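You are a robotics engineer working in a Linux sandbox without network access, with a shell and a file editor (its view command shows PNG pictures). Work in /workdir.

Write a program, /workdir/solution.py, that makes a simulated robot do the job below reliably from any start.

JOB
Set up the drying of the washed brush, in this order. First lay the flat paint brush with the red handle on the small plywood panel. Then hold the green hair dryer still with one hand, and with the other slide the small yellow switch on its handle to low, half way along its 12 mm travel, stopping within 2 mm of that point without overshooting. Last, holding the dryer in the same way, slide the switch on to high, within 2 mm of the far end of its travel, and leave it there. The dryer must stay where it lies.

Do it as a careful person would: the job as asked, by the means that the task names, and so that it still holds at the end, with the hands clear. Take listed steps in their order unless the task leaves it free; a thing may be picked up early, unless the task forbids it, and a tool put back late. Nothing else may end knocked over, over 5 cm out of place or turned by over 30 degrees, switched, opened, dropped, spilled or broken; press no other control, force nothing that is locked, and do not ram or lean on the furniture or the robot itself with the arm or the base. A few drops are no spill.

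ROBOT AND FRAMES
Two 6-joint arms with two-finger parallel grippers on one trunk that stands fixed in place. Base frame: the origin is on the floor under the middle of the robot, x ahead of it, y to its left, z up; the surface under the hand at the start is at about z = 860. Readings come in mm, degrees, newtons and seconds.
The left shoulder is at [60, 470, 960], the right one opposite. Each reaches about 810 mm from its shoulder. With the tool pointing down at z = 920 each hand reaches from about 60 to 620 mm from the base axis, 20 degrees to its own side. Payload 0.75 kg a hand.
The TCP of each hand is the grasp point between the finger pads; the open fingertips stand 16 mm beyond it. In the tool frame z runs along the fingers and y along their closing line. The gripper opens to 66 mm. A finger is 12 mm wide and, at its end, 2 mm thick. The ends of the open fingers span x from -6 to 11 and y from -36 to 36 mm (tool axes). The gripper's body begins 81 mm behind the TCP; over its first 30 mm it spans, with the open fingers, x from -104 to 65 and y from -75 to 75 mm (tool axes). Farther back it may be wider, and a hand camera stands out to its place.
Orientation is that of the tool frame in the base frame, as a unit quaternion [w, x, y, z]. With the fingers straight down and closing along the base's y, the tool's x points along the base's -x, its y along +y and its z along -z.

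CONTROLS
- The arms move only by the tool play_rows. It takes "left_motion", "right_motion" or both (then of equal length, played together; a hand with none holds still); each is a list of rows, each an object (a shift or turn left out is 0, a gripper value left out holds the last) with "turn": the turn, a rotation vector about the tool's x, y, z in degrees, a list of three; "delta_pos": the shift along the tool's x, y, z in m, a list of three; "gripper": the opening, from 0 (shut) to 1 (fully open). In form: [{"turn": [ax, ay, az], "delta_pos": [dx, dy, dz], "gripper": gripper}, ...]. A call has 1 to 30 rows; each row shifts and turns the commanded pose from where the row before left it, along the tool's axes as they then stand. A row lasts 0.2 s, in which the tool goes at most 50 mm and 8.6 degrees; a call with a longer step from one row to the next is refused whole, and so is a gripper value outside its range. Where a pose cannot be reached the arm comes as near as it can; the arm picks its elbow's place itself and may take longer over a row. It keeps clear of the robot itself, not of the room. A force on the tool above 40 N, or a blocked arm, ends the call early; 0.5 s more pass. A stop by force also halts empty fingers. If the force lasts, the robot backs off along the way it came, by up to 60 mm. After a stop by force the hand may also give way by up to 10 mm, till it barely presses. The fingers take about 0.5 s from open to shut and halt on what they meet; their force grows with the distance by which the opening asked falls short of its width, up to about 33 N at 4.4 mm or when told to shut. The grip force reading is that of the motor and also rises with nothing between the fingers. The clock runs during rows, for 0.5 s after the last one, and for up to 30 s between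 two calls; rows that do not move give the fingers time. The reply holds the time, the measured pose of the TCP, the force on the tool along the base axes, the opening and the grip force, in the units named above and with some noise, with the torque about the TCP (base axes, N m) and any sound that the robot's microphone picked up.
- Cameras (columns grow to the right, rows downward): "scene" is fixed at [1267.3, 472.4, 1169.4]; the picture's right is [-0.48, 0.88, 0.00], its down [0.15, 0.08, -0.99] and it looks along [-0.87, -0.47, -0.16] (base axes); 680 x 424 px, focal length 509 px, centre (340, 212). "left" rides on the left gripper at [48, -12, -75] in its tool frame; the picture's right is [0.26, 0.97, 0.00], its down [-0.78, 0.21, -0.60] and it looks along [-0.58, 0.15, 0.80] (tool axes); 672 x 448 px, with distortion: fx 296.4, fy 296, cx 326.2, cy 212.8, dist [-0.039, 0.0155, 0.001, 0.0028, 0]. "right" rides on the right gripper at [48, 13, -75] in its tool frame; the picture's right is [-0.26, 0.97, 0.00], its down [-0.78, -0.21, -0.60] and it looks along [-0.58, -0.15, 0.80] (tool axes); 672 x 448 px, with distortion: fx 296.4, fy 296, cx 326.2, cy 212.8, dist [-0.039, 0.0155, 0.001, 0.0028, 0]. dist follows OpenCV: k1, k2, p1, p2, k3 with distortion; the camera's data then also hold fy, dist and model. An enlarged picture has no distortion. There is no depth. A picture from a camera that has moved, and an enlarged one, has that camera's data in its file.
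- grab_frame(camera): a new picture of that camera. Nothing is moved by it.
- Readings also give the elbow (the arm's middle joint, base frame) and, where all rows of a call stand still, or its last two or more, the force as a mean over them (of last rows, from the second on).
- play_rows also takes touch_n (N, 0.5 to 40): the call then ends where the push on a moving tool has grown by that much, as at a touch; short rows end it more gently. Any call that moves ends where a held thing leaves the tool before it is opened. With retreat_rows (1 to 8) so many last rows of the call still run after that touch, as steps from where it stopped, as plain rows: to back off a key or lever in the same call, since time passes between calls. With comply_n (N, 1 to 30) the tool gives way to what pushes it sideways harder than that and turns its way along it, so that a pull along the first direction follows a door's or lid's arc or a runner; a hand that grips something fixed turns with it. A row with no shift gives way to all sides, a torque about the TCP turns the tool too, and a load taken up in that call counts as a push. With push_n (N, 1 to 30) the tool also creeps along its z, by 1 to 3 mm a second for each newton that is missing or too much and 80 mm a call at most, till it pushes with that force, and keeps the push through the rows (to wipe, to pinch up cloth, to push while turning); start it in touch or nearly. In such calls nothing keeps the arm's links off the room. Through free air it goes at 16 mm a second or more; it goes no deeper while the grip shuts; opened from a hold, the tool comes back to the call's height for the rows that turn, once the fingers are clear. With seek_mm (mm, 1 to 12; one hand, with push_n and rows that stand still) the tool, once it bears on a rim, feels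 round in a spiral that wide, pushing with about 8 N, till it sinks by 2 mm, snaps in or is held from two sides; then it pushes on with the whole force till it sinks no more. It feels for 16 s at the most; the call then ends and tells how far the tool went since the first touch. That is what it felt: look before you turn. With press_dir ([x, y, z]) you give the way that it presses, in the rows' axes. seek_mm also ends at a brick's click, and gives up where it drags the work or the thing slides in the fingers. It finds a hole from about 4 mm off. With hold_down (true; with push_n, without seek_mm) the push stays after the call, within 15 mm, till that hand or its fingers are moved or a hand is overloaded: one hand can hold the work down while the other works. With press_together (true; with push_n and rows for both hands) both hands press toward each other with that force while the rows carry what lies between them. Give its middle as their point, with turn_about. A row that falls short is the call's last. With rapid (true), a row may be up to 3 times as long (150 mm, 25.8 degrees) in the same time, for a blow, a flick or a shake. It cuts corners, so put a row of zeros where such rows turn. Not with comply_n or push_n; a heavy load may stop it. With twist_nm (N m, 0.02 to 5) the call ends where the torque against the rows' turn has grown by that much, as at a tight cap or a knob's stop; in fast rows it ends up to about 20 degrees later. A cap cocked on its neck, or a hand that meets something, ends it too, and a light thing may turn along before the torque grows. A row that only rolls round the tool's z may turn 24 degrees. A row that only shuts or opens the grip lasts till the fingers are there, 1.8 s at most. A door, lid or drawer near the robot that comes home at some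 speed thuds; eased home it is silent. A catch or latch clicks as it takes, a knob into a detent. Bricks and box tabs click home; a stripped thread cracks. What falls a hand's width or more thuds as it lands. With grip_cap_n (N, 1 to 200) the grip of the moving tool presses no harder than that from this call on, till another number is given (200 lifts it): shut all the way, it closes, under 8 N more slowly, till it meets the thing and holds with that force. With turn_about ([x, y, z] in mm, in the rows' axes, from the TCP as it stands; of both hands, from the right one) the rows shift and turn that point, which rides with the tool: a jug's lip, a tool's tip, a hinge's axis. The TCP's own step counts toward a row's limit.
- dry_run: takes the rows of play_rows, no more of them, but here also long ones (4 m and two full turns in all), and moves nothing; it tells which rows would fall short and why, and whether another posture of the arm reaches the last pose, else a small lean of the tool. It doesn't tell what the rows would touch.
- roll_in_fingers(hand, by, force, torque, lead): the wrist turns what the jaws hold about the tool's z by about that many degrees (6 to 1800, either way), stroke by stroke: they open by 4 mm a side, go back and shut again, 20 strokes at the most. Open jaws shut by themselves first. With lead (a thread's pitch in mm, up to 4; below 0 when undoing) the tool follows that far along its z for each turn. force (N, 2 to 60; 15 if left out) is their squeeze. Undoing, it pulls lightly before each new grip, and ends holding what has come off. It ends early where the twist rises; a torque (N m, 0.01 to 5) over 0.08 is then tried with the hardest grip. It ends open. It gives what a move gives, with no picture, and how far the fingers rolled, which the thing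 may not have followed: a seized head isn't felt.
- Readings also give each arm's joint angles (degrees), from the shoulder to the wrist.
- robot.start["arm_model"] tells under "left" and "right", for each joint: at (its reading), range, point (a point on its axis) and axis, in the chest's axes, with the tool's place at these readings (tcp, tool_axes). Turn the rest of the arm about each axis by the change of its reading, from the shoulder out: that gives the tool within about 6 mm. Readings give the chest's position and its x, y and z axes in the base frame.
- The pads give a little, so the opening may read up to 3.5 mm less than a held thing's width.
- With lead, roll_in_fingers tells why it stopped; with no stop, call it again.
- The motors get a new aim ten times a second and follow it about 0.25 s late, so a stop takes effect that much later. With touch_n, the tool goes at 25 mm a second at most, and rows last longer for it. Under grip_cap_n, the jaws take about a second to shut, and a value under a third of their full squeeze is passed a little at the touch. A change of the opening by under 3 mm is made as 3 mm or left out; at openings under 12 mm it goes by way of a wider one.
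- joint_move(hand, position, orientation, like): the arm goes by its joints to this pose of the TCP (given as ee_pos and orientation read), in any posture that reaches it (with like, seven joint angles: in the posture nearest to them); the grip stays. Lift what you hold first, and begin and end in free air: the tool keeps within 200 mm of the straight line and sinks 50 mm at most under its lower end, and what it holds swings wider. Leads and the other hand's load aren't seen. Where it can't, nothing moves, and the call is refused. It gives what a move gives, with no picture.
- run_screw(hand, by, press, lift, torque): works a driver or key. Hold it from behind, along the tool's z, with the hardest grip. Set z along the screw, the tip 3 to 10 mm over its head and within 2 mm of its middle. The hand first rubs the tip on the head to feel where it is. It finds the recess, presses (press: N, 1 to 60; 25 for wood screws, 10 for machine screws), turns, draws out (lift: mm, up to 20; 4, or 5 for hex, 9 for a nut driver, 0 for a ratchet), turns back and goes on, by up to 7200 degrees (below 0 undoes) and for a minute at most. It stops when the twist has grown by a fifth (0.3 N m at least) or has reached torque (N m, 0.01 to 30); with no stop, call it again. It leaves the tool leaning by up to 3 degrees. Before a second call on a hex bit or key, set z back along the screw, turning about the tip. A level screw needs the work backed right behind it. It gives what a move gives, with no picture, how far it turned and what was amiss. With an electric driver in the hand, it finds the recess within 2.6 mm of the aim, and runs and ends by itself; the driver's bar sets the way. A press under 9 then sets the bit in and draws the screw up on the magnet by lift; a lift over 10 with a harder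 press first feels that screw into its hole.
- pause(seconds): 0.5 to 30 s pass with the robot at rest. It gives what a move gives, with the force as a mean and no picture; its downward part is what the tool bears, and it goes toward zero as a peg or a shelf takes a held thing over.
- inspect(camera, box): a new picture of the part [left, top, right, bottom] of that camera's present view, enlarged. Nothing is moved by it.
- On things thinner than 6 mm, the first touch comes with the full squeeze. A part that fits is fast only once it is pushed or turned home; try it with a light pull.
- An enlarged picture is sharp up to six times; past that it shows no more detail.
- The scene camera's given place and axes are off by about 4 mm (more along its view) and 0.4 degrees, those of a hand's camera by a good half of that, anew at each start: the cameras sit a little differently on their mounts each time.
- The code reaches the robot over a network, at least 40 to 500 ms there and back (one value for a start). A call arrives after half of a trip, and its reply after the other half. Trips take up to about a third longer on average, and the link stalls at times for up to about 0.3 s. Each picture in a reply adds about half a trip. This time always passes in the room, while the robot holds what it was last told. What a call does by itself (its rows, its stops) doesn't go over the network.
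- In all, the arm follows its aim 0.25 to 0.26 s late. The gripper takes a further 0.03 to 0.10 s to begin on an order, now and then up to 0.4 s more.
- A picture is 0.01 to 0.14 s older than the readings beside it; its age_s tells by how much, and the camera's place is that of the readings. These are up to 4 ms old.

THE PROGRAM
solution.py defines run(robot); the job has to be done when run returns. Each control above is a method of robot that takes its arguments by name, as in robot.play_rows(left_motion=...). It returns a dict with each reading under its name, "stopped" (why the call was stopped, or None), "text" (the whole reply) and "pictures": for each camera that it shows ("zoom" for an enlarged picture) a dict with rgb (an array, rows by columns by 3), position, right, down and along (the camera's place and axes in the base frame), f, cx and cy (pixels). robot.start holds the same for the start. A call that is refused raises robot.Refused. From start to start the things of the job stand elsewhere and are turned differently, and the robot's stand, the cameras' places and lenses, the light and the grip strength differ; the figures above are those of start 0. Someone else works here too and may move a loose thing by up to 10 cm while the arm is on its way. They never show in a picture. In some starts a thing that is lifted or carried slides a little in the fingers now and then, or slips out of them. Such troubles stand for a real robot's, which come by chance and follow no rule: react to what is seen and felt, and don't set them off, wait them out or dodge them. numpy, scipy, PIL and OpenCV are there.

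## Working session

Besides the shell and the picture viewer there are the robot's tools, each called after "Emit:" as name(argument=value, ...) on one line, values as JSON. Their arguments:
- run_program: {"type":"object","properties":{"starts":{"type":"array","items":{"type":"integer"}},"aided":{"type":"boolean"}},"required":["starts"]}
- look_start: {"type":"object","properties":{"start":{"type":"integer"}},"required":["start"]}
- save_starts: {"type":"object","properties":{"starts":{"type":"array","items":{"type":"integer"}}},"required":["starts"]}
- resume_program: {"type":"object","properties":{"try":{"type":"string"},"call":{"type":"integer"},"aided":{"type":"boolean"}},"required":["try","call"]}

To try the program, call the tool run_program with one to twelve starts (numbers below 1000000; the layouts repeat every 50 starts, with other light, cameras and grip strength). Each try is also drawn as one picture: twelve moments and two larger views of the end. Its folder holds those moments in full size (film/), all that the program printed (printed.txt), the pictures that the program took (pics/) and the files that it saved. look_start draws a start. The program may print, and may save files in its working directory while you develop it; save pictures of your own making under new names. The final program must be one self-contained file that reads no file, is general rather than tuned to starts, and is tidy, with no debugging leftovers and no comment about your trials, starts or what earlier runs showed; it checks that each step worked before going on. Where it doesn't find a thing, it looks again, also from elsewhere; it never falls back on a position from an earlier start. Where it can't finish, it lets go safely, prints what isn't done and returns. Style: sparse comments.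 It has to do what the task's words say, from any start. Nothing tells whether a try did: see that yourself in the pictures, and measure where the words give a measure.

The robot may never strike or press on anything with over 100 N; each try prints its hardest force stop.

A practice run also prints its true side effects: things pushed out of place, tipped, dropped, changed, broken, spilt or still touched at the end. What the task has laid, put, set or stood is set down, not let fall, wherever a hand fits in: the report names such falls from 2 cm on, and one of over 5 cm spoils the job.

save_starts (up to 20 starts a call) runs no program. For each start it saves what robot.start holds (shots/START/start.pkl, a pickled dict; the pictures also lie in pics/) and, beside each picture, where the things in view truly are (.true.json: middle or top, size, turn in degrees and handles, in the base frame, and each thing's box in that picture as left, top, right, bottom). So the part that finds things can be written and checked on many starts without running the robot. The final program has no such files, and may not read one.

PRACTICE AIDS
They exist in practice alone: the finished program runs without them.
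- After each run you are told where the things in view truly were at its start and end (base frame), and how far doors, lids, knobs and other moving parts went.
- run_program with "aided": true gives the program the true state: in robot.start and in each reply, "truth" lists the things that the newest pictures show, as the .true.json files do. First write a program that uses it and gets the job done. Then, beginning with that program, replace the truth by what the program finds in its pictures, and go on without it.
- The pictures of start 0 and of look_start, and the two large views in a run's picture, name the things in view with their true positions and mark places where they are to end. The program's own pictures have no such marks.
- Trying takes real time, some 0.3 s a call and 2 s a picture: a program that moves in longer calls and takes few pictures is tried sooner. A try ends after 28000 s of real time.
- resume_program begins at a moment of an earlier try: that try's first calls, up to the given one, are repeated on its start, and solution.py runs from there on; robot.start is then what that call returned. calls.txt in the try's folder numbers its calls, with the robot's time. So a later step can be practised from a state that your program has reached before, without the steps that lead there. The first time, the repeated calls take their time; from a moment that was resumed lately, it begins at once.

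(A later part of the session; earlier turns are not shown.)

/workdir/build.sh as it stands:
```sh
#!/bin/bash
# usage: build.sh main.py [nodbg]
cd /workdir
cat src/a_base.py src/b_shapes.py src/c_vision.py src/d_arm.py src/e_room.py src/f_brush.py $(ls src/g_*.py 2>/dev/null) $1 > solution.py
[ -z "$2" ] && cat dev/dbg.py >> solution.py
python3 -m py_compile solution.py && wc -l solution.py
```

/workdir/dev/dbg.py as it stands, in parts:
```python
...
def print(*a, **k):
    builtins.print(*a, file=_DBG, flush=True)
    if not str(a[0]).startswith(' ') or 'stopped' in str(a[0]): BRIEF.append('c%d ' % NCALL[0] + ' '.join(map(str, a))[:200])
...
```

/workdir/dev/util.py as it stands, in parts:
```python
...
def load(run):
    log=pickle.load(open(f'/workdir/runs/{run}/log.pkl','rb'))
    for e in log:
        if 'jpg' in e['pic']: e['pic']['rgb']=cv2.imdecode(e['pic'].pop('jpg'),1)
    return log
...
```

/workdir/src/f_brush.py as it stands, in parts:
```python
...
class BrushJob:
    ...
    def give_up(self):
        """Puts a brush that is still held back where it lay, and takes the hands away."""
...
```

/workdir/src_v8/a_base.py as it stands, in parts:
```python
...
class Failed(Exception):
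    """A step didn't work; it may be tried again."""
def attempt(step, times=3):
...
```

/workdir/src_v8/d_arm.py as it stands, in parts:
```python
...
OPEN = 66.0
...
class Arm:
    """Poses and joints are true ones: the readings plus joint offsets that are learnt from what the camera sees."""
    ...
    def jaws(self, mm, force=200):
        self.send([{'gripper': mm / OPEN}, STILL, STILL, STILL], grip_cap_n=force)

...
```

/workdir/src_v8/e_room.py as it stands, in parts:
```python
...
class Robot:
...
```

```bash
cd /workdir; grep -H -E "Brush:|Switch:|Stopped" runs/0[23]*/printed.txt | sed 's/runs\///; s/\/printed.txt//' | python3 -c "
import sys,re
for l in sys.stdin:
    k,t=l.split(':',1)
    ms=[m.strip()[:110] for m in t.split('|') if re.search('Brush:|Switch:|Stopped',m)]
    if int(k[:3])>=23: print(k,ms)
"; cat > /tmp/mv.py <<'E'
import pickle,glob,numpy as np
for p in sorted(glob.glob('/workdir/runs/0[23]*/log.pkl')):
    try: log=pickle.load(open(p,'rb'))
    except Exception as e: continue
    prev={}; out=[]
    for i,e in enumerate(log):
        for n in ('paint brush','hair dryer','plywood painting panel'):
            t=e['truth'].get(n)
            if not t: continue
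            c=np.array(t['centre'])
            if n in prev and np.linalg.norm(c-prev[n])>14:
                held=min(e['state']['left_gripper_width'],e['state']['right_gripper_width'])<60
                if n!='paint brush' or (not held and c[2]<880 and prev[n][2]<880): out.append((i,round(e['state']['clock']),n[:6],prev[n].round().tolist(),c.round().tolist()))
            prev[n]=c
    if out and int(p.split('/')[-2][:3])<34: print(p.split('/')[-2],out)
E
python3 /tmp/mv.py
```

```text
023_start51 ['c88 Switch: the dryer is not where the left hand saw it.']
023_start52 ['c40 Brush: the right arm was stopped: stopped in row 10 (right hand): the held thing left the tool; the comman']
023_start54 ['c32 Brush: the right arm was stopped: stopped in row 7 (right hand): the held thing left the tool; the command', 'c168 Switch: the right hand does not get to its place.', 'c234 Switch: the switch is not in sight.']
023_start57 ['c43 Brush: the right arm was stopped: stopped in row 6 (right hand): the held thing left the tool; the command']
024_start55 ['c20 Brush: the brush is not where the right hand saw it.']
024_start59 ['c144 Switch: the right hand does not get to its place.', 'c215 Switch: the switch is not in sight.']
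026_start105 ['Switch: the dryer is not where the left hand saw it.']
027_start205 ['c36 Brush: the right arm was stopped: stopped in row 8 (right hand): the held thing left the tool; the command', 'c111 Switch: the dryer is not where the left hand saw it.']
028_start22 ['Brush: the right arm was stopped: stopped in row 5 (right hand): the held thing left the tool; the commanded p']
028_start25 ['Switch: the switch is not in sight.']
028_start26 ['Switch: the left hand does not get to its place.']
030_start255 ['c23 Brush: the brush is not where the right hand saw it.', 'c112 Switch: the dryer is not where the left hand saw it.']
031_start125 ['c42 Brush: the right arm was stopped: stopped in row 1 (right hand): the held thing left the tool; the command']
031_start70 ['c35 Brush: the right arm was stopped: stopped in row 10 (right hand): the held thing left the tool; the comman']
032_start30 ['Switch: the left hand does not get to its place.']
032_start30 ['Switch: the switch is not in sight.']
032_start30 ['Switch: the switch is not in sight.']
032_start30 ['Switch: the left hand does not get to its place.']
032_start30 ['Switch: the switch is not in sight.']
032_start30 ['Switch: the switch is not in sight.']
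032_start30 ['Stopped, as the switch could not be set.']
032_start33 ['Brush: the right arm was stopped: stopped in row 1 (right hand): the held thing left the tool; the commanded p']
032_start38 ['Brush: the right arm was stopped: stopped in row 6 (right hand): the held thing left the tool; the commanded p']
032_start38 ['Brush: the right arm was stopped: stopped in row 5 (right hand): the held thing left the tool; the commanded p']
032_start38 ['Brush: the right arm was stopped: stopped in row 6 (right hand): the held thing left the tool; the commanded p']
035_start57 ['c85 Brush: the right arm was stopped: stopped in row 6 (right hand): the held thing left the tool; the command']
023_start52 [(11, 66, 'paint ', [502.0, -392.0, 868.0], [523.0, -394.0, 868.0])]
023_start54 [(9, 55, 'paint ', [561.0, -303.0, 868.0], [567.0, -288.0, 868.0])]
023_start57 [(11, 61, 'paint ', [454.0, -329.0, 868.0], [440.0, -338.0, 868.0])]
024_start55 [(8, 32, 'paint ', [483.0, -467.0, 868.0], [478.0, -552.0, 868.0])]
024_start59 [(11, 87, 'plywoo', [478.0, 160.0, 869.0], [486.0, 77.0, 869.0])]
027_start205 [(9, 63, 'paint ', [483.0, -467.0, 868.0], [525.0, -471.0, 868.0])]
029_start25 [(11, 107, 'plywoo', [521.0, 125.0, 869.0], [528.0, 184.0, 869.0])]
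029_start71 [(16, 108, 'plywoo', [442.0, 181.0, 869.0], [450.0, 254.0, 869.0])]
030_start129 [(14, 84, 'plywoo', [487.0, 232.0, 869.0], [472.0, 291.0, 869.0])]
030_start255 [(8, 37, 'paint ', [483.0, -467.0, 868.0], [444.0, -406.0, 868.0])]
030_start73 [(13, 93, 'plywoo', [448.0, 279.0, 869.0], [431.0, 342.0, 869.0])]
031_start28 [(14, 102, 'plywoo', [429.0, 216.0, 869.0], [434.0, 267.0, 869.0])]
031_start70 [(8, 61, 'paint ', [526.0, -357.0, 868.0], [539.0, -350.0, 868.0])]
033_start32 [(18, 64, 'hair d', [479.0, -21.0, 891.0], [466.0, -26.0, 932.0]), (21, 67, 'hair d', [466.0, -26.0, 932.0], [454.0, -31.0, 939.0])]
```

Emit:
run_program(starts=[38,33,22,138], aided=true)

```text
start 38: the program ran to its end; ended at 310 s after 169 calls; force stops 0; side effects: none; picture: runs/036_start38/film.png
truly, at the start (base frame, mm): paint brush middle [560.0, -386.0, 868.0], turned 136.0 degrees; plywood painting panel middle [472.0, 314.0, 869.0], turned 78.0 degrees; hair dryer middle [527.0, -103.0, 891.0], turned 46.0 degrees; hair dryer switch middle [567.0, -83.0, 911.0], slid to -0.0 (shut 0.0, open 12.0); hair dryer impeller middle [518.0, -17.0, 900.0], turned to -1.6 degrees (shut 0.0, open 360.0)
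truly, at the end (base frame, mm): paint brush middle [469.0, 316.0, 886.0], turned 79.0 degrees; plywood painting panel middle [472.0, 314.0, 869.0], turned 78.0 degrees; hair dryer middle [524.0, -102.0, 891.0], turned 44.0 degrees; hair dryer switch middle [557.0, -76.0, 912.0], slid to 12.0 (shut 0.0, open 12.0); spray can cap middle [685.0, 500.0, 1034.0], turned -80.0 degrees; black spray can middle [685.0, 500.0, 943.0], turned -80.0 degrees
truly, parts that move: hair dryer switch slides from 0 (shut) to 12 (open) mm: -0 at the start, -0 to 12 on the way, 12 at the end; hair dryer impeller turns from 0 (shut) to 360 (open) degrees: -1.6 at the start, -1.6 to 353964 on the way, 353964 at the end
x36/66 | right ferrule | left handle | laid c98 | hold left 54/56 | (5.7) | s=5.7/5.7 | c143 The switch rests at 5.7 mm. | s=11.9/12.0 | c160 The switch rests at 12.0 mm. | c169 Done: the brush lies on the panel and the dryer runs on high.

start 33: the program ran to its end; ended at 223 s after 158 calls; force stops 0; side effects: none; picture: runs/036_start33/film.png
truly, at the start (base frame, mm): paint brush middle [414.0, -395.0, 868.0], turned -144.0 degrees; plywood painting panel middle [468.0, 340.0, 869.0], turned 178.0 degrees; hair dryer middle [458.0, -108.0, 891.0], turned -114.0 degrees; hair dryer switch middle [427.0, -140.0, 910.0], slid to -0.0 (shut 0.0, open 12.0)
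truly, at the end (base frame, mm): paint brush middle [471.0, 336.0, 886.0], turned 178.0 degrees; plywood painting panel middle [468.0, 340.0, 869.0], turned 178.0 degrees; hair dryer middle [457.0, -109.0, 891.0], turned -112.0 degrees; hair dryer switch middle [437.0, -147.0, 912.0], slid to 12.0 (shut 0.0, open 12.0); spray can cap middle [635.0, 500.0, 1034.0], turned -80.0 degrees; black spray can middle [635.0, 500.0, 943.0], turned -80.0 degrees
truly, parts that move: hair dryer switch slides from 0 (shut) to 12 (open) mm: -0 at the start, -0 to 12 on the way, 12 at the end; hair dryer impeller turns from 0 (shut) to 360 (open) degrees: -0.4 at the start, -0.4 to -0.4 on the way, -0.4 at the end
x-76/50 | right handle | left ferrule | laid c79 | hold left 54/56 | (3.8) | (5.4) | s=5.3/5.3 | c130 The switch rests at 5.3 mm. | s=12.0/12.0 | c148 The switch rests at 12.0 mm. | c158 Done: the brush lies on the panel and the dryer runs on high.

start 22: the program ran to its end; ended at 242 s after 159 calls; force stops 0; side effects: none; picture: runs/036_start22/film.png
truly, at the start (base frame, mm): paint brush middle [432.0, -373.0, 868.0], turned -100.0 degrees; plywood painting panel middle [453.0, 275.0, 869.0], turned -106.0 degrees; hair dryer middle [469.0, -105.0, 888.0], turned -85.0 degrees; hair dryer switch middle [457.0, -145.0, 914.0], slid to -0.0 (shut 0.0, open 12.0)
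truly, at the end (base frame, mm): paint brush middle [456.0, 269.0, 886.0], turned 85.0 degrees; plywood painting panel middle [452.0, 275.0, 869.0], turned -106.0 degrees; hair dryer middle [471.0, -104.0, 888.0], turned -85.0 degrees; hair dryer switch middle [470.0, -142.0, 915.0], slid to 12.0 (shut 0.0, open 12.0); spray can cap middle [635.0, 550.0, 1034.0], turned -80.0 degrees; black spray can middle [635.0, 550.0, 943.0], turned -80.0 degrees; hair dryer impeller middle [541.0, -152.0, 906.0], turned to 336611.6 degrees (shut 0.0, open 360.0); spray can cap middle [770.0, 515.0, 1034.0], turned -105.0 degrees
truly, parts that move: hair dryer switch slides from 0 (shut) to 12 (open) mm: -0 at the start, -0 to 12 on the way, 12 at the end; hair dryer impeller turns from 0 (shut) to 360 (open) degrees: -1.8 at the start, -1.8 to 336612 on the way, 336612 at the end; spray nozzle slides from 0 (shut) to 3 (open) mm: -0 at the start, -0 to -0 on the way, -0 at the end
g11 | g10 | x-76/50 | right handle | left ferrule | laid c80 | hold left 54/56 | (4.2) | (5.6) | s=5.5/5.6 | c132 The switch rests at 5.5 mm. | s=11.9/12.0 | c150 The switch rests at 12.0 mm. | c159 Done: the brush lies on the panel and the dryer runs on high.

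start 138: the program ran to its end; ended at 252 s after 189 calls; force stops 0; side effects: none; picture: runs/036_start138/film.png
truly, at the start (base frame, mm): paint brush middle [560.0, -386.0, 868.0], turned 136.0 degrees; plywood painting panel middle [472.0, 314.0, 869.0], turned 78.0 degrees; hair dryer middle [527.0, -103.0, 891.0], turned 46.0 degrees; hair dryer switch middle [567.0, -83.0, 911.0], slid to -0.0 (shut 0.0, open 12.0); hair dryer impeller middle [518.0, -17.0, 900.0], turned to -1.6 degrees (shut 0.0, open 360.0)
truly, at the end (base frame, mm): paint brush middle [476.0, 312.0, 886.0], turned 80.0 degrees; plywood painting panel middle [477.0, 312.0, 869.0], turned 79.0 degrees; hair dryer middle [528.0, -102.0, 891.0], turned 47.0 degrees; hair dryer switch middle [559.0, -74.0, 912.0], slid to 12.0 (shut 0.0, open 12.0)
truly, parts that move: hair dryer switch slides from 0 (shut) to 12 (open) mm: -0 at the start, -0 to 12 on the way, 12 at the end; hair dryer impeller turns from 0 (shut) to 360 (open) degrees: -1.6 at the start, -1.6 to 466140 on the way, 466140 at the end; spray nozzle slides from 0 (shut) to 3 (open) mm: -0 at the start, -0 to -0 on the way, -0 at the end
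x36/66 | right ferrule | left handle | laid c82 | hold left 54/56 | (4.4) | (5.7) | s=5.6/5.6 | c133 The switch rests at 5.6 mm. | s=6.2/6.3 | s=11.9/12.0 | c180 The switch rests at 12.0 mm. | c189 Done: the brush lies on the panel and the dryer runs on high.
```

```bash
cd /workdir; cat > dev/e5.py <<'E'


# ---------------------------------------------------------------- experiment
import random
def run(robot):
    rng = random.Random(int(robot.start['right_ee_pos'][0] * 10 + robot.start['left_ee_pos'][1] * 1000))
    hand, share = rng.choice([('right', 0.6), ('right', 0.8), ('right', 1.0), ('left', 0.05), ('left', 0.4), ('left', 0.7)])
    done = []
    _swing = Arm.swing
    def swing(self, postures):
        if self.held and self.name == hand and not done:
            done.append(1)
            route = np.array([self.joints] + list(postures)); L = np.r_[0, np.cumsum(abs(np.diff(route, axis=0))[:, :3].max(1) + 1e-3)]
            at = share * L[-1]
            _swing(self, [q for q, l in zip(route[1:], L[1:]) if l < at] + [np.array([np.interp(at, L, route[:, j]) for j in range(6)])])
            print('DROP', hand, share, (self.pose @ self.held).p)
            self.jaws(OPEN); self.jaws(0)
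            raise Failed('dropped')
        _swing(self, postures)
    Arm.swing = swing
    robot = Robot(robot)
    brush = BrushJob(robot)
    try:
        attempt(robot.look_round)
        brush.run()
    except Failed as e:
        print('Stopped', e); brush.give_up()
E
./build.sh dev/e5.py
```

```text
1620 solution.py
```

Emit:
run_program(starts=[1,6,8,10,11,13,15,17,19,21,24,27], aided=true)

```text
start 1: the program ran to its end; ended at 229 s after 173 calls; force stops 0; side effects: none; picture: runs/037_start1/film.png
truly, at the start (base frame, mm): paint brush middle [519.0, -402.0, 868.0], turned -50.0 degrees; plywood painting panel middle [455.0, 216.0, 869.0], turned -165.0 degrees; hair dryer middle [549.0, -189.0, 892.0], turned -90.0 degrees; hair dryer switch middle [534.0, -231.0, 911.0], slid to -0.0 (shut 0.0, open 12.0); spray can cap middle [685.0, 450.0, 1034.0], turned -80.0 degrees; spray nozzle middle [647.0, 622.0, 1008.0], slid to -0.0 (shut 0.0, open 3.0); black spray can middle [685.0, 450.0, 943.0], turned -80.0 degrees; webbing spray can middle [647.0, 622.0, 929.0], turned -53.0 degrees; grey painted glass shard middle [471.0, 806.0, 865.0], turned -90.0 degrees; white painted glass shard middle [528.0, 805.0, 865.0], turned -90.0 degrees; spray can cap middle [820.0, 415.0, 1034.0], turned -105.0 degrees
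truly, at the end (base frame, mm): paint brush middle [451.0, 209.0, 886.0], turned -166.0 degrees; plywood painting panel middle [455.0, 216.0, 869.0], turned -165.0 degrees; hair dryer middle [549.0, -189.0, 891.0], turned -90.0 degrees; hair dryer switch middle [534.0, -230.0, 911.0], slid to -0.0 (shut 0.0, open 12.0); spray can cap middle [685.0, 450.0, 1034.0], turned -80.0 degrees; black spray can middle [685.0, 450.0, 943.0], turned -80.0 degrees; spray can cap middle [820.0, 415.0, 1034.0], turned -105.0 degrees; white spray can middle [820.0, 415.0, 943.0], turned -105.0 degrees
truly, parts that move: hair dryer switch slides from 0 (shut) to 12 (open) mm: -0 at the start, -0 to -0 on the way, -0 at the end; spray nozzle slides from 0 (shut) to 3 (open) mm: -0 at the start, -0 to -0 on the way, -0 at the end
x-76/50 | right handle | left ferrule | c59 DROP left 0.05 [423.3 -64.1 927.5] | c61 Brush: dropped. | g3 | x46/66 | slid | x36/64 | left ferrule | laid c173

start 6: the program ran to its end; ended at 157 s after 107 calls; force stops 0; side effects: none; picture: runs/037_start6/film.png
truly, at the start (base frame, mm): paint brush middle [487.0, -420.0, 868.0], turned -50.0 degrees; plywood painting panel middle [473.0, 315.0, 869.0], turned -146.0 degrees; hair dryer middle [554.0, -86.0, 891.0], turned 90.0 degrees; hair dryer switch middle [570.0, -44.0, 911.0], slid to -0.0 (shut 0.0, open 12.0)
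truly, at the end (base frame, mm): paint brush middle [470.0, 319.0, 886.0], turned -146.0 degrees; plywood painting panel middle [473.0, 315.0, 869.0], turned -146.0 degrees; hair dryer middle [554.0, -86.0, 891.0], turned 90.0 degrees; hair dryer switch middle [570.0, -44.0, 911.0], slid to -0.0 (shut 0.0, open 12.0)
truly, parts that move: hair dryer switch slides from 0 (shut) to 12 (open) mm: -0 at the start, -0 to -0 on the way, -0 at the end; hair dryer impeller turns from 0 (shut) to 360 (open) degrees: -1.6 at the start, -1.6 to -1.6 on the way, -1.6 at the end
x-76/50 | right handle | c44 DROP right 1.0 [370.5  -2.5 913. ] | c46 Brush: dropped. | x36/65 | left ferrule | laid c107

start 8: the program ran to its end; ended at 154 s after 100 calls; force stops 0; side effects: none; picture: runs/037_start8/film.png
truly, at the start (base frame, mm): paint brush middle [434.0, -343.0, 868.0], turned -157.0 degrees; plywood painting panel middle [463.0, 327.0, 869.0], turned 106.0 degrees; hair dryer middle [499.0, -23.0, 888.0], turned -22.0 degrees; hair dryer switch middle [529.0, -52.0, 914.0], slid to -0.0 (shut 0.0, open 12.0); hair dryer impeller middle [573.0, 18.0, 906.0], turned to -0.3 degrees (shut 0.0, open 360.0)
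truly, at the end (base frame, mm): paint brush middle [468.0, 337.0, 886.0], turned 109.0 degrees; plywood painting panel middle [462.0, 327.0, 869.0], turned 106.0 degrees; hair dryer middle [499.0, -23.0, 888.0], turned -22.0 degrees; hair dryer switch middle [529.0, -52.0, 914.0], slid to -0.0 (shut 0.0, open 12.0); spray can cap middle [685.0, 550.0, 1034.0], turned -80.0 degrees; black spray can middle [685.0, 550.0, 943.0], turned -80.0 degrees; hair dryer impeller middle [573.0, 18.0, 906.0], turned to -0.3 degrees (shut 0.0, open 360.0)
truly, parts that move: hair dryer switch slides from 0 (shut) to 12 (open) mm: -0 at the start, -0 to -0 on the way, -0 at the end; hair dryer impeller turns from 0 (shut) to 360 (open) degrees: -0.3 at the start, -0.3 to -0.3 on the way, -0.3 at the end
g38 | x-76/50 | right handle | c36 DROP right 0.8 [377.1 -31.2 927. ] | c38 Brush: dropped. | x36/66 | left ferrule | laid c100

start 10: the program ran to its end; ended at 140 s after 107 calls; force stops 0; side effects: none; picture: runs/037_start10/film.png
truly, at the start (base frame, mm): paint brush middle [451.0, -420.0, 868.0], turned 34.0 degrees; plywood painting panel middle [491.0, 277.0, 869.0], turned 103.0 degrees; hair dryer middle [560.0, -58.0, 891.0], turned -3.0 degrees; hair dryer switch middle [601.0, -75.0, 911.0], slid to -0.0 (shut 0.0, open 12.0); hair dryer impeller middle [619.0, 5.0, 900.0], turned to -1.4 degrees (shut 0.0, open 360.0)
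truly, at the end (base frame, mm): paint brush middle [490.0, 268.0, 886.0], turned 103.0 degrees; plywood painting panel middle [493.0, 277.0, 869.0], turned 103.0 degrees; hair dryer middle [560.0, -58.0, 891.0], turned -3.0 degrees; hair dryer switch middle [601.0, -75.0, 911.0], slid to -0.0 (shut 0.0, open 12.0); hair dryer impeller middle [619.0, 5.0, 900.0], turned to -1.4 degrees (shut 0.0, open 360.0); black spray can middle [685.0, 550.0, 943.0], turned -80.0 degrees; white canvas middle [825.0, 235.0, 870.0], turned -90.0 degrees
truly, parts that move: hair dryer switch slides from 0 (shut) to 12 (open) mm: -0 at the start, -0 to -0 on the way, -0 at the end; hair dryer impeller turns from 0 (shut) to 360 (open) degrees: -1.4 at the start, -1.4 to -1.4 on the way, -1.4 at the end
x-76/50 | right handle | c36    [stopped] 36 stopped in row 5 (right hand): the held thing left the tool; the commanded pose is now the | c36 Brush: the right arm was stopped: stopped in row 5 (right hand): the held thing left the tool; the commanded pose is now the measured one. | x-76/50 | right handle | left ferrule | laid c107

start 11: the program ran to its end; ended at 195 s after 139 calls; force stops 0; side effects: none; picture: runs/037_start11/film.png
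truly, at the start (base frame, mm): paint brush middle [423.0, -364.0, 868.0], turned -139.0 degrees; plywood painting panel middle [439.0, 342.0, 869.0], turned 104.0 degrees; hair dryer middle [479.0, 1.0, 891.0], turned 31.0 degrees; hair dryer switch middle [522.0, 10.0, 911.0], slid to -0.0 (shut 0.0, open 12.0); hair dryer impeller middle [492.0, 87.0, 900.0], turned to -1.6 degrees (shut 0.0, open 360.0)
truly, at the end (base frame, mm): paint brush middle [447.0, 340.0, 886.0], turned 103.0 degrees; plywood painting panel middle [439.0, 342.0, 869.0], turned 104.0 degrees; hair dryer middle [479.0, 1.0, 891.0], turned 31.0 degrees; hair dryer switch middle [522.0, 10.0, 910.0], slid to -0.0 (shut 0.0, open 12.0); hair dryer impeller middle [492.0, 87.0, 900.0], turned to -1.5 degrees (shut 0.0, open 360.0); spray can cap middle [635.0, 600.0, 1034.0], turned -80.0 degrees; black spray can middle [635.0, 600.0, 943.0], turned -80.0 degrees
truly, parts that move: hair dryer switch slides from 0 (shut) to 12 (open) mm: -0 at the start, -0 to -0 on the way, -0 at the end; hair dryer impeller turns from 0 (shut) to 360 (open) degrees: -1.6 at the start, -1.6 to -1.5 on the way, -1.5 at the end
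x-76/50 | right handle | left ferrule | c57 DROP left 0.05 [371.3 -55.9 974.8] | c59 Brush: dropped. | x-76/50 | right handle | left ferrule | laid c139

start 13: the program ran to its end; ended at 180 s after 152 calls; force stops 0; side effects: wood panel was pushed out of place; picture: runs/037_start13/film.png
truly, at the start (base frame, mm): paint brush middle [465.0, -385.0, 868.0], turned -102.0 degrees; plywood painting panel middle [404.0, 270.0, 869.0], turned -60.0 degrees; hair dryer middle [448.0, -93.0, 891.0], turned -141.0 degrees; hair dryer switch middle [406.0, -108.0, 910.0], slid to -0.0 (shut 0.0, open 12.0)
truly, at the end (base frame, mm): paint brush middle [395.0, 347.0, 886.0], turned -51.0 degrees; plywood painting panel middle [387.0, 343.0, 869.0], turned -50.0 degrees; hair dryer middle [448.0, -93.0, 891.0], turned -141.0 degrees; hair dryer switch middle [406.0, -108.0, 910.0], slid to -0.0 (shut 0.0, open 12.0); spray can cap middle [635.0, 450.0, 1034.0], turned -80.0 degrees; black spray can middle [635.0, 450.0, 943.0], turned -80.0 degrees; webbing spray can middle [597.0, 622.0, 929.0], turned -53.0 degrees
truly, parts that move: hair dryer switch slides from 0 (shut) to 12 (open) mm: -0 at the start, -0 to -0 on the way, -0 at the end; hair dryer impeller turns from 0 (shut) to 360 (open) degrees: -0.3 at the start, -0.3 to -0.3 on the way, -0.3 at the end
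x36/66 | right ferrule | c43 DROP right 0.6 [ 455.8  -82.7 1035.1] | c45 Brush: dropped. | g-11 | g4 | x-92/49 | slid | g23 | x-76/50 | left handle | laid c152

start 15: the program ran to its end; ended at 467 s after 257 calls; force stops 0; side effects: flat brush on the floor; flat brush was dropped, not set down; picture: runs/037_start15/film.png
truly, at the start (base frame, mm): paint brush middle [544.0, -341.0, 868.0], turned -135.0 degrees; plywood painting panel middle [485.0, 374.0, 869.0], turned -93.0 degrees; hair dryer middle [480.0, -99.0, 891.0], turned 58.0 degrees; hair dryer switch middle [516.0, -71.0, 911.0], slid to -0.0 (shut 0.0, open 12.0); hair dryer impeller middle [454.0, -16.0, 900.0], turned to -1.6 degrees (shut 0.0, open 360.0)
truly, at the end (base frame, mm): plywood painting panel middle [485.0, 374.0, 869.0], turned -93.0 degrees; hair dryer middle [480.0, -99.0, 891.0], turned 58.0 degrees; hair dryer switch middle [516.0, -71.0, 911.0], slid to -0.0 (shut 0.0, open 12.0); spray can cap middle [685.0, 550.0, 1034.0], turned -80.0 degrees; webbing spray can middle [647.0, 722.0, 929.0], turned -53.0 degrees
truly, parts that move: hair dryer switch slides from 0 (shut) to 12 (open) mm: -0 at the start, -0 to -0 on the way, -0 at the end; hair dryer impeller turns from 0 (shut) to 360 (open) degrees: -1.6 at the start, -1.6 to -1.6 on the way, -1.6 at the end
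x36/66 | right ferrule | c44 DROP right 0.8 [ 367.   110.5 1073.7] | c46 Brush: dropped. | c66 Brush: the brush is not to be seen. | c85 Brush: the brush is not to be seen. | c104 Brush: the brush is not to be seen. | c123 Brush: the brush is not to be seen. | c142 Brush: the brush is not to be seen. | c161 Brush: the brush is not to be seen. | c180 Brush: the brush is not to be seen. | c199 Brush: the brush is not to be seen. | c218 Brush: the brush is not to be seen. | c237 Brush: the brush is not to be seen. | c256 Brush: the brush is not to be seen. | c257 Stopped the brush could not be brought to the panel

start 17: the program ran to its end; ended at 408 s after 254 calls; force stops 0; side effects: flat brush on the floor; flat brush was dropped, not set down; picture: runs/037_start17/film.png
truly, at the start (base frame, mm): paint brush middle [368.0, -408.0, 868.0], turned 118.0 degrees; plywood painting panel middle [402.0, 248.0, 869.0], turned 92.0 degrees; hair dryer middle [439.0, -33.0, 888.0], turned -33.0 degrees; hair dryer switch middle [462.0, -67.0, 914.0], slid to -0.0 (shut 0.0, open 12.0); hair dryer impeller middle [520.0, -8.0, 906.0], turned to -1.3 degrees (shut 0.0, open 360.0)
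truly, at the end (base frame, mm): plywood painting panel middle [402.0, 248.0, 869.0], turned 92.0 degrees; hair dryer middle [439.0, -33.0, 888.0], turned -33.0 degrees; hair dryer switch middle [462.0, -67.0, 913.0], slid to -0.0 (shut 0.0, open 12.0); black spray can middle [635.0, 500.0, 943.0], turned -80.0 degrees; webbing spray can middle [597.0, 672.0, 929.0], turned -53.0 degrees
truly, parts that move: hair dryer switch slides from 0 (shut) to 12 (open) mm: -0 at the start, -0 to -0 on the way, -0 at the end; hair dryer impeller turns from 0 (shut) to 360 (open) degrees: -1.3 at the start, -1.3 to -1.2 on the way, -1.2 at the end
x-76/50 | right handle | c41 DROP right 0.8 [ 383.2   77.3 1084.4] | c43 Brush: dropped. | c63 Brush: the brush is not to be seen. | c82 Brush: the brush is not to be seen. | c101 Brush: the brush is not to be seen. | c120 Brush: the brush is not to be seen. | c139 Brush: the brush is not to be seen. | c158 Brush: the brush is not to be seen. | c177 Brush: the brush is not to be seen. | c196 Brush: the brush is not to be seen. | c215 Brush: the brush is not to be seen. | c234 Brush: the brush is not to be seen. | c253 Brush: the brush is not to be seen. | c254 Stopped the brush could not be brought to the panel

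start 19: the program ran to its end; ended at 283 s after 220 calls; force stops 0; side effects: none; picture: runs/037_start19/film.png
truly, at the start (base frame, mm): paint brush middle [516.0, -489.0, 868.0], turned 34.0 degrees; plywood painting panel middle [410.0, 216.0, 869.0], turned -57.0 degrees; hair dryer middle [399.0, -118.0, 891.0], turned -173.0 degrees; hair dryer switch middle [355.0, -108.0, 910.0], slid to -0.0 (shut 0.0, open 12.0)
truly, at the end (base frame, mm): paint brush middle [418.0, 216.0, 886.0], turned 124.0 degrees; plywood painting panel middle [410.0, 217.0, 869.0], turned -57.0 degrees; hair dryer middle [399.0, -118.0, 891.0], turned -173.0 degrees; hair dryer switch middle [355.0, -108.0, 911.0], slid to -0.0 (shut 0.0, open 12.0); black spray can middle [635.0, 450.0, 943.0], turned -80.0 degrees
truly, parts that move: hair dryer switch slides from 0 (shut) to 12 (open) mm: -0 at the start, -0 to -0 on the way, -0 at the end
x-76/50 | right handle | left ferrule | c59 DROP left 0.05 [426.1   6.  911.7] | c61 Brush: dropped. | g-25 | g8 | x-60/47 | slid | g-10 | g1 | x26/66 | slid | g38 | x36/65 | left ferrule | laid c220

start 21: the program ran to its end; ended at 211 s after 146 calls; force stops 0; side effects: flat brush was dropped, not set down; paint brush was let fall 22 cm into its place; picture: runs/037_start21/film.png
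truly, at the start (base frame, mm): paint brush middle [453.0, -377.0, 868.0], turned 151.0 degrees; plywood painting panel middle [442.0, 181.0, 869.0], turned 160.0 degrees; hair dryer middle [370.0, -118.0, 891.0], turned 10.0 degrees; hair dryer switch middle [414.0, -126.0, 910.0], slid to -0.0 (shut 0.0, open 12.0); hair dryer impeller middle [415.0, -44.0, 900.0], turned to -0.6 degrees (shut 0.0, open 360.0)
truly, at the end (base frame, mm): paint brush middle [441.0, 181.0, 886.0], turned 160.0 degrees; plywood painting panel middle [442.0, 178.0, 869.0], turned 160.0 degrees; hair dryer middle [370.0, -118.0, 891.0], turned 10.0 degrees; hair dryer switch middle [414.0, -126.0, 910.0], slid to -0.0 (shut 0.0, open 12.0); hair dryer impeller middle [415.0, -44.0, 900.0], turned to -0.6 degrees (shut 0.0, open 360.0); white canvas middle [775.0, 235.0, 870.0], turned -90.0 degrees
truly, parts that move: hair dryer switch slides from 0 (shut) to 12 (open) mm: -0 at the start, -0 to -0 on the way, -0 at the end; hair dryer impeller turns from 0 (shut) to 360 (open) degrees: -0.6 at the start, -0.6 to -0.6 on the way, -0.6 at the end
x-76/50 | right handle | left ferrule | c62 DROP left 0.7 [ 412.8  211.6 1141.9] | c64 Brush: dropped. | x36/66 | left ferrule | c91    [stopped] 91 stopped in row 5 (left hand): the held thing left the tool; the commanded pose is now the  | c91 Brush: the left arm was stopped: stopped in row 5 (left hand): the held thing left the tool; the commanded pose is now the measured one. | x36/66 | left ferrule | laid c146

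start 24: the program ran to its end; ended at 126 s after 94 calls; force stops 0; side effects: none; picture: runs/037_start24/film.png
truly, at the start (base frame, mm): paint brush middle [496.0, -431.0, 868.0], turned -39.0 degrees; plywood painting panel middle [426.0, 237.0, 869.0], turned 153.0 degrees; hair dryer middle [459.0, -115.0, 891.0], turned 55.0 degrees; hair dryer switch middle [496.0, -90.0, 911.0], slid to -0.0 (shut 0.0, open 12.0); hair dryer impeller middle [437.0, -32.0, 900.0], turned to -1.6 degrees (shut 0.0, open 360.0)
truly, at the end (base frame, mm): paint brush middle [420.0, 241.0, 886.0], turned 139.0 degrees; plywood painting panel middle [427.0, 239.0, 869.0], turned 153.0 degrees; hair dryer middle [459.0, -115.0, 891.0], turned 55.0 degrees; hair dryer switch middle [496.0, -90.0, 911.0], slid to -0.0 (shut 0.0, open 12.0); hair dryer impeller middle [437.0, -32.0, 900.0], turned to -1.6 degrees (shut 0.0, open 360.0); spray can cap middle [635.0, 500.0, 1034.0], turned -80.0 degrees
truly, parts that move: hair dryer switch slides from 0 (shut) to 12 (open) mm: -0 at the start, -0 to -0 on the way, -0 at the end; hair dryer impeller turns from 0 (shut) to 360 (open) degrees: -1.6 at the start, -1.6 to -1.6 on the way, -1.6 at the end
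x-76/50 | right handle | c44 DROP right 0.8 [ 350.4   91.1 1165.2] | c46 Brush: dropped. | x36/66 | left ferrule | laid c94

start 27: the program ran to its end; ended at 190 s after 120 calls; force stops 0; side effects: none; picture: runs/037_start27/film.png
truly, at the start (base frame, mm): paint brush middle [494.0, -411.0, 868.0], turned 179.0 degrees; plywood painting panel middle [456.0, 300.0, 869.0], turned 0.0 degrees; hair dryer middle [394.0, -67.0, 888.0], turned -14.0 degrees; hair dryer switch middle [427.0, -91.0, 914.0], slid to -0.0 (shut 0.0, open 12.0); hair dryer impeller middle [462.0, -17.0, 906.0], turned to -1.4 degrees (shut 0.0, open 360.0)
truly, at the end (base frame, mm): paint brush middle [460.0, 284.0, 886.0], turned -1.0 degrees; plywood painting panel middle [456.0, 292.0, 869.0], turned 1.0 degrees; hair dryer middle [394.0, -67.0, 888.0], turned -14.0 degrees; hair dryer switch middle [427.0, -91.0, 914.0], slid to -0.0 (shut 0.0, open 12.0); hair dryer impeller middle [462.0, -17.0, 906.0], turned to -1.4 degrees (shut 0.0, open 360.0)
truly, parts that move: hair dryer switch slides from 0 (shut) to 12 (open) mm: -0 at the start, -0 to -0 on the way, -0 at the end; hair dryer impeller turns from 0 (shut) to 360 (open) degrees: -1.4 at the start, -1.4 to -1.4 on the way, -1.4 at the end
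x-76/50 | right handle | left ferrule | c61 DROP left 0.4 [ 357.4  171.3 1061.6] | c63 Brush: dropped. | g25 | x-76/50 | left handle | laid c120
```

```bash
cd /workdir; ls; wc -l src/*.py; cat build.sh; ls runs | tail -20
```

```text
__pycache__
build.sh
dev
pics
runs
shots
solution.py
src
src_v1
src_v2
src_v3
src_v4
src_v5
src_v6
src_v7
src_v8
start0
   91 src/a_base.py
   88 src/b_shapes.py
  309 src/c_vision.py
  234 src/d_arm.py
  185 src/e_room.py
  276 src/f_brush.py
  295 src/g_switch.py
   16 src/h_main.py
 1494 total
#!/bin/bash
# usage: build.sh main.py [nodbg]
cd /workdir
cat src/a_base.py src/b_shapes.py src/c_vision.py src/d_arm.py src/e_room.py src/f_brush.py $(ls src/g_*.py 2>/dev/null) $1 > solution.py
[ -z "$2" ] && cat dev/dbg.py >> solution.py
python3 -m py_compile solution.py && wc -l solution.py
035_start81
035_start82
035_start83
035_start88
036_start138
036_start22
036_start33
036_start38
037_start1
037_start10
037_start11
037_start13
037_start15
037_start17
037_start19
037_start21
037_start24
037_start27
037_start6
037_start8
```

```bash
cd /workdir; cat src/a_base.py src/d_arm.py
```

```text
"""Lay the brush on the panel, then hold the hair dryer and slide its switch to low and on to high."""
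import contextlib
import itertools
import math

import cv2
import numpy as np
from scipy.spatial.transform import Rotation

TABLE = 860.0
X, Y, Z = np.eye(3)


class Failed(Exception):
    """A step didn't work; it may be tried again."""


def attempt(step, times=3):
    for left in reversed(range(times)):
        try:
            return step()
        except Failed:
            if not left:
                raise


# ---------------------------------------------------------------- geometry

def unit(v):
    return np.asarray(v, float) / np.linalg.norm(v)


def rot(axis, degrees):
    x, y, z = axis
    k = np.array([[0, -z, y], [z, 0, -x], [-y, x, 0]])
    a = math.radians(degrees)
    return np.eye(3) + math.sin(a) * k + (1 - math.cos(a)) * k @ k


def from_vector(degrees):
    size = np.linalg.norm(degrees)
    return rot(np.asarray(degrees) / size, size) if size > 1e-9 else np.eye(3)


def to_vector(R):
    return Rotation.from_matrix(R).as_rotvec(degrees=True)


def heading(v):
    return math.degrees(math.atan2(v[1], v[0]))


def wrap(degrees):
    return (degrees + 180) % 360 - 180


class Pose:
    def __init__(self, p=(0, 0, 0), R=np.eye(3)):
        self.p, self.R = np.array(p, float), R

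    def __matmul__(self, other):
        return Pose(self(other.p), self.R @ other.R)

    def __call__(self, points):
        return np.asarray(points) @ self.R.T + self.p

    @property
    def inv(self):
        return Pose(-self.p @ self.R, self.R.T)

    @property
    def yaw(self):
        return heading(self.R[:, 0])

    def shifted(self, by):
        return Pose(self.p + by, self.R)

    def back(self, mm):
        return self.shifted(-mm * self.R[:, 2])

    def twist(self, other):
        """The shift and the turn, along the base axes, that lead to the other pose."""
        return np.r_[other.p - self.p, to_vector(other.R @ self.R.T)]

    def twisted(self, by):
        return Pose(self.p + by[:3], from_vector(by[3:]) @ self.R)

    def gap(self, other):
        return np.linalg.norm(self.p - other.p), np.linalg.norm(to_vector(self.R.T @ other.R))


# ---------------------------------------------------------------- arms

UPPER_ARM, FOREARM, HAND = math.hypot(60, 300), 300.0, 200.0
ELBOW_OFFSET = math.degrees(math.atan2(60, 300))
LOWEST, HIGHEST = np.array([-170, -100, 18, -170, -100, -170]), np.array([170, 69, 170, 170, 122, 170])
OPEN = 66.0
DOWN = rot(X, 180)
STILL = {'delta_pos': [0, 0, 0]}


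class Link:
    """The robot, with its newest readings."""

    def __init__(self, robot):
        self.robot, self.last = robot, robot.start

    def call(self, name, **arguments):
        try:
            reply = getattr(self.robot, name)(**arguments)
        except self.robot.Refused as refusal:
            raise Failed(f'{name} was refused: {refusal}')
        if 'left_ee_pos' in reply:
            self.last = reply
        return reply

    def picture(self, camera, box=None):
        if box is None:
            return self.call('grab_frame', camera=camera)['pictures'][camera]
        return self.call('inspect', camera=camera, box=box)['pictures']['zoom']


class Arm:
    """Poses and joints are true ones: the readings plus joint offsets that are learnt from what the camera sees."""

    def __init__(self, link, name):
        self.link, self.name = link, name
        self.side = 1 if name == 'left' else -1
        self.shoulder = np.array(link.last['chest position']) + [60, 470 * self.side, 0]
        self.offsets = np.zeros(6)
        self.aim = self.reading
        picture = link.last['pictures'][name]
        self.white = white_of(picture['rgb'])
        self.wide = View(picture, self.white)
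        self.lens = self.reading.inv @ self.wide.camera
        self.backdrop, self.calibrated = 0 * picture['rgb'], False
        self.calibrate(picture)
        self.other = None
        self.held = None

    def read(self, key):
        return self.link.last[f'{self.name}_{key}']

    @property
    def reading(self):
        return Pose(self.read('ee_pos'), Rotation.from_quat(np.roll(self.read('orientation'), -1)).as_matrix())

    @property
    def joints(self):
        return np.delete(self.read('joint angles'), 2) * [-self.side, 1, 1, -self.side, 1, -self.side] + self.offsets

    @property
    def pose(self):
        return self.tool(self.joints) @ self.tool(self.joints - self.offsets).inv @ self.reading

    @property
    def width(self):
        return self.read('gripper_width')

    def links(self, q):
        base = rot(Z, q[0])
        elbow = self.shoulder + UPPER_ARM * (base @ rot(Y, q[1] + ELBOW_OFFSET))[:, 2]
        forearm = base @ rot(Y, q[1] + q[2])
        wrist = elbow + FOREARM * forearm[:, 2]
        R = forearm @ rot(Z, q[3]) @ rot(Y, q[4]) @ rot(Z, q[5])
        return elbow, wrist, Pose(wrist + HAND * R[:, 2], R)

    def tool(self, q):
        return self.links(q)[2]

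    def balls(self, q=None, width=None, held=None):
        """The arm's balls, the fingers' first, and those of the brush if its pose in the hand is given."""
        elbow, wrist, tool = self.links(self.joints if q is None else q)
        half = (self.width if width is None else width) / 2
        own = [(x, side * (half + y), z, r) for x, y, z, r in FINGER_BALLS for side in (1, -1)]
        camera = (54, -12 * self.side, -84, 21)
        forearm = np.c_[np.linspace(wrist, elbow, 6)[1:], np.full(5, 38)]
        load = [moved_balls(tool @ held, BRUSH_BALLS)] if held else []
        return np.vstack([moved_balls(tool, np.vstack([own, camera, HAND_BALLS])), forearm] + load)

    def solve(self, pose, roll=0.0):
        """Joint angles for a pose with the elbow up and the forearm's roll near the given one; None out of reach."""
        w = pose.back(HAND).p - self.shoulder
        d = np.linalg.norm(w)
        if not 100 < d < UPPER_ARM + FOREARM:
            return None
        lean = math.degrees(math.atan2(math.hypot(w[0], w[1]), w[2]))
        a = math.degrees(math.acos((UPPER_ARM ** 2 + d * d - FOREARM ** 2) / (2 * UPPER_ARM * d)))
        b = math.degrees(math.acos((FOREARM ** 2 + d * d - UPPER_ARM ** 2) / (2 * FOREARM * d)))
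        M = (rot(Z, heading(w)) @ rot(Y, lean + b)).T @ pose.R
        wrist = [heading(M[:2, 2]), math.degrees(math.acos(min(1, max(-1, M[2, 2])))), heading((-M[2, 0], M[2, 1]))]
        if abs(wrap(wrist[0] - roll)) > 120:
            wrist = [wrap(wrist[0] + 180), -wrist[1], wrap(wrist[2] + 180)]
        return np.array([heading(w), lean - a - ELBOW_OFFSET, a + b + ELBOW_OFFSET, *wrist])

    def postures(self, poses):
        """Joint angles for poses that follow one another; None unless all are within reach and limits."""
        found = []
        for pose in poses:
            q = self.solve(pose, found[-1][3] if found else 0)
            if q is None or (q - self.offsets < LOWEST).any() or (q - self.offsets > HIGHEST).any():
                return None
            if found and abs(q - found[-1]).max() > 60:
                return None
            found.append(q)
        return found

    def strain(self, q):
        """Grows near the joints' ends, with the arm stretched out and with the wrist straight."""
        return float(np.maximum([40 - q[2], q[1] - 60, 25 - abs(q[4]), q[4] - 112, abs(q[5]) - 160], 0).sum()) / 10

    def slope(self, pose):
        """How a pose that rides with the tool shifts and turns with each joint."""
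        q = self.joints
        return np.column_stack([pose.twist(self.tool(q + 0.1 * e) @ self.tool(q).inv @ pose) / 0.1 for e in np.eye(6)])

    def play(self, poses, pace=30, turn=8):
        """Leads the commanded pose through poses that are given as they would be read."""
        path = []
        for a, b in zip([self.aim] + poses, poses):
            n = math.ceil(max(*np.divide(a.gap(b), (pace, turn)), 1))
            path += [a.twisted(a.twist(b) * k / n) for k in range(1, n + 1)]
        for i in range(0, len(path), 30):
            part = path[i:i + 30]
            steps = [a.inv @ b for a, b in zip([self.aim] + part, part)]
            rows = [{'delta_pos': list(step.p / 1000), 'turn': list(to_vector(step.R))} for step in steps]
            stopped = self.send(rows)
            if stopped:
                raise Failed(f'the {self.name} arm was stopped: {stopped}')
            self.aim = part[-1]

    def send(self, rows, **options):
        stopped = self.link.call('play_rows', **{self.name + '_motion': rows}, **options)['stopped']
        if stopped:
            self.aim = self.reading
        return stopped

    def follow(self, poses):
        to_reading = self.tool(self.joints - self.offsets) @ self.tool(self.joints).inv
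        self.play([to_reading @ pose for pose in poses], 15, 4)

    def swing(self, postures):
        q0, path = self.solve(self.aim, self.joints[3]), []
        if q0 is None:
            q0 = self.joints - self.offsets
        for q1 in np.array(postures) - self.offsets:
            for n in itertools.count(1):
                part = [path[-1] if path else self.aim] + [self.tool(q) for q in np.linspace(q0, q1, n + 1)[1:]]
                if n > 90 or all(np.less(a.gap(b), (30, 8)).all() for a, b in zip(part, part[1:])):
                    break
            q0, path = q1, path + part[1:]
        self.play(path + path[-1:])

    def nudge(self, shift, turn=(0, 0, 0), pace=15):
        self.play([self.aim.twisted(np.r_[shift, turn])], pace, 4)

    def settle(self, goal, mm, tries=15):
        """Adds to the command what the tool lacks of the goal; at last without the shoulder, which moves in jerks."""
        for _ in range(tries):
            miss = self.pose.twist(goal)
            far, turned = self.pose.gap(goal)
            if far < mm and turned < 2.5:
                return
            if not np.less(self.aim.gap(self.reading), (40, 8)).all():
                self.play([self.reading])
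                break
            if far < 4.5 and turned < 2.5:
                weight = np.array([1, 1, 1, 0.5, 0.5, 0.5])
                slope = self.slope(self.pose) * weight[:, None] * [1, 0, 1, 1, 1, 1]
                turns = np.linalg.solve(slope.T @ slope + 0.2 * np.eye(6), slope.T @ (weight * miss))
                self.play([self.aim @ self.tool(self.joints).inv @ self.tool(self.joints + turns)])
            else:
                self.nudge(0.8 * miss[:3], 0.8 * miss[3:])
        if np.linalg.norm(self.pose.p - goal.p) > mm + 3:
            raise Failed(f'the {self.name} hand does not get to its place')

    def lower(self, goal, force, beyond):
        """Comes down from some way above the goal till the push has grown by the force; tells whether it did."""
        free, before = [], self.pose.p[2]
        for _ in range(50):
            miss, push = self.pose.twist(goal), self.read('force')[2]
            moving, before = before - self.pose.p[2] > 1, self.pose.p[2]
            if moving:
                free.append(push)
            if push > 28 or (miss[2] > -14 and free and push > np.median(free[-4:]) + force):
                return True
            if miss[2] > beyond:
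                break
            miss *= 0.6 * moving * np.array([1, 1, 0, 1, 1, 1])
            self.nudge(miss[:3] - np.clip((before - goal.p[2] - 6) / 3, 2, 8) * Z, miss[3:])
        return False

    def jaws(self, mm, force=200):
        self.send([{'gripper': mm / OPEN}, STILL, STILL, STILL], grip_cap_n=force)

    def see(self, around=None):
        """The hand camera's view, enlarged on some points if these are given."""
        box = None
        if around is not None:
            self.wide.camera = self.pose @ self.lens
            box = self.wide.box(around, 6)
        picture = self.link.picture(self.name, box)
        if box is None:
            self.calibrate(picture)
        view = View(picture, self.white, self.pose @ self.lens)
        view.hide(placed(fingers(self.width, 62), self.pose), int(1 + view.f / 100))
        view.hide_balls(self.other.balls())
        return view

    def calibrate(self, picture):
        """Finds how the camera sits on its mount from the open fingertips, against the brightest of all backgrounds."""
        if self.calibrated or self.width < OPEN - 0.5:
            return
        self.backdrop = np.maximum(self.backdrop, picture['rgb'])
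        view = View({**picture, 'rgb': self.backdrop}, self.white, self.lens)
        pose = Pose()
        for reaches in ((8, 5, 3), (2, 1, 1)):
            view.hidden = view.paint(placed(fingers(OPEN, 62, 22), pose))
            fit = Fit(view, fingers(OPEN), pose, near(Pose(), 4, 0.05), reaches)
            pose = fit.pose
        if fit.shows('finger', 30, 0.5):
            self.lens = self.lens.shifted(-pose.p)
        self.calibrated = fit.shows('finger', 60, 0.9)
```

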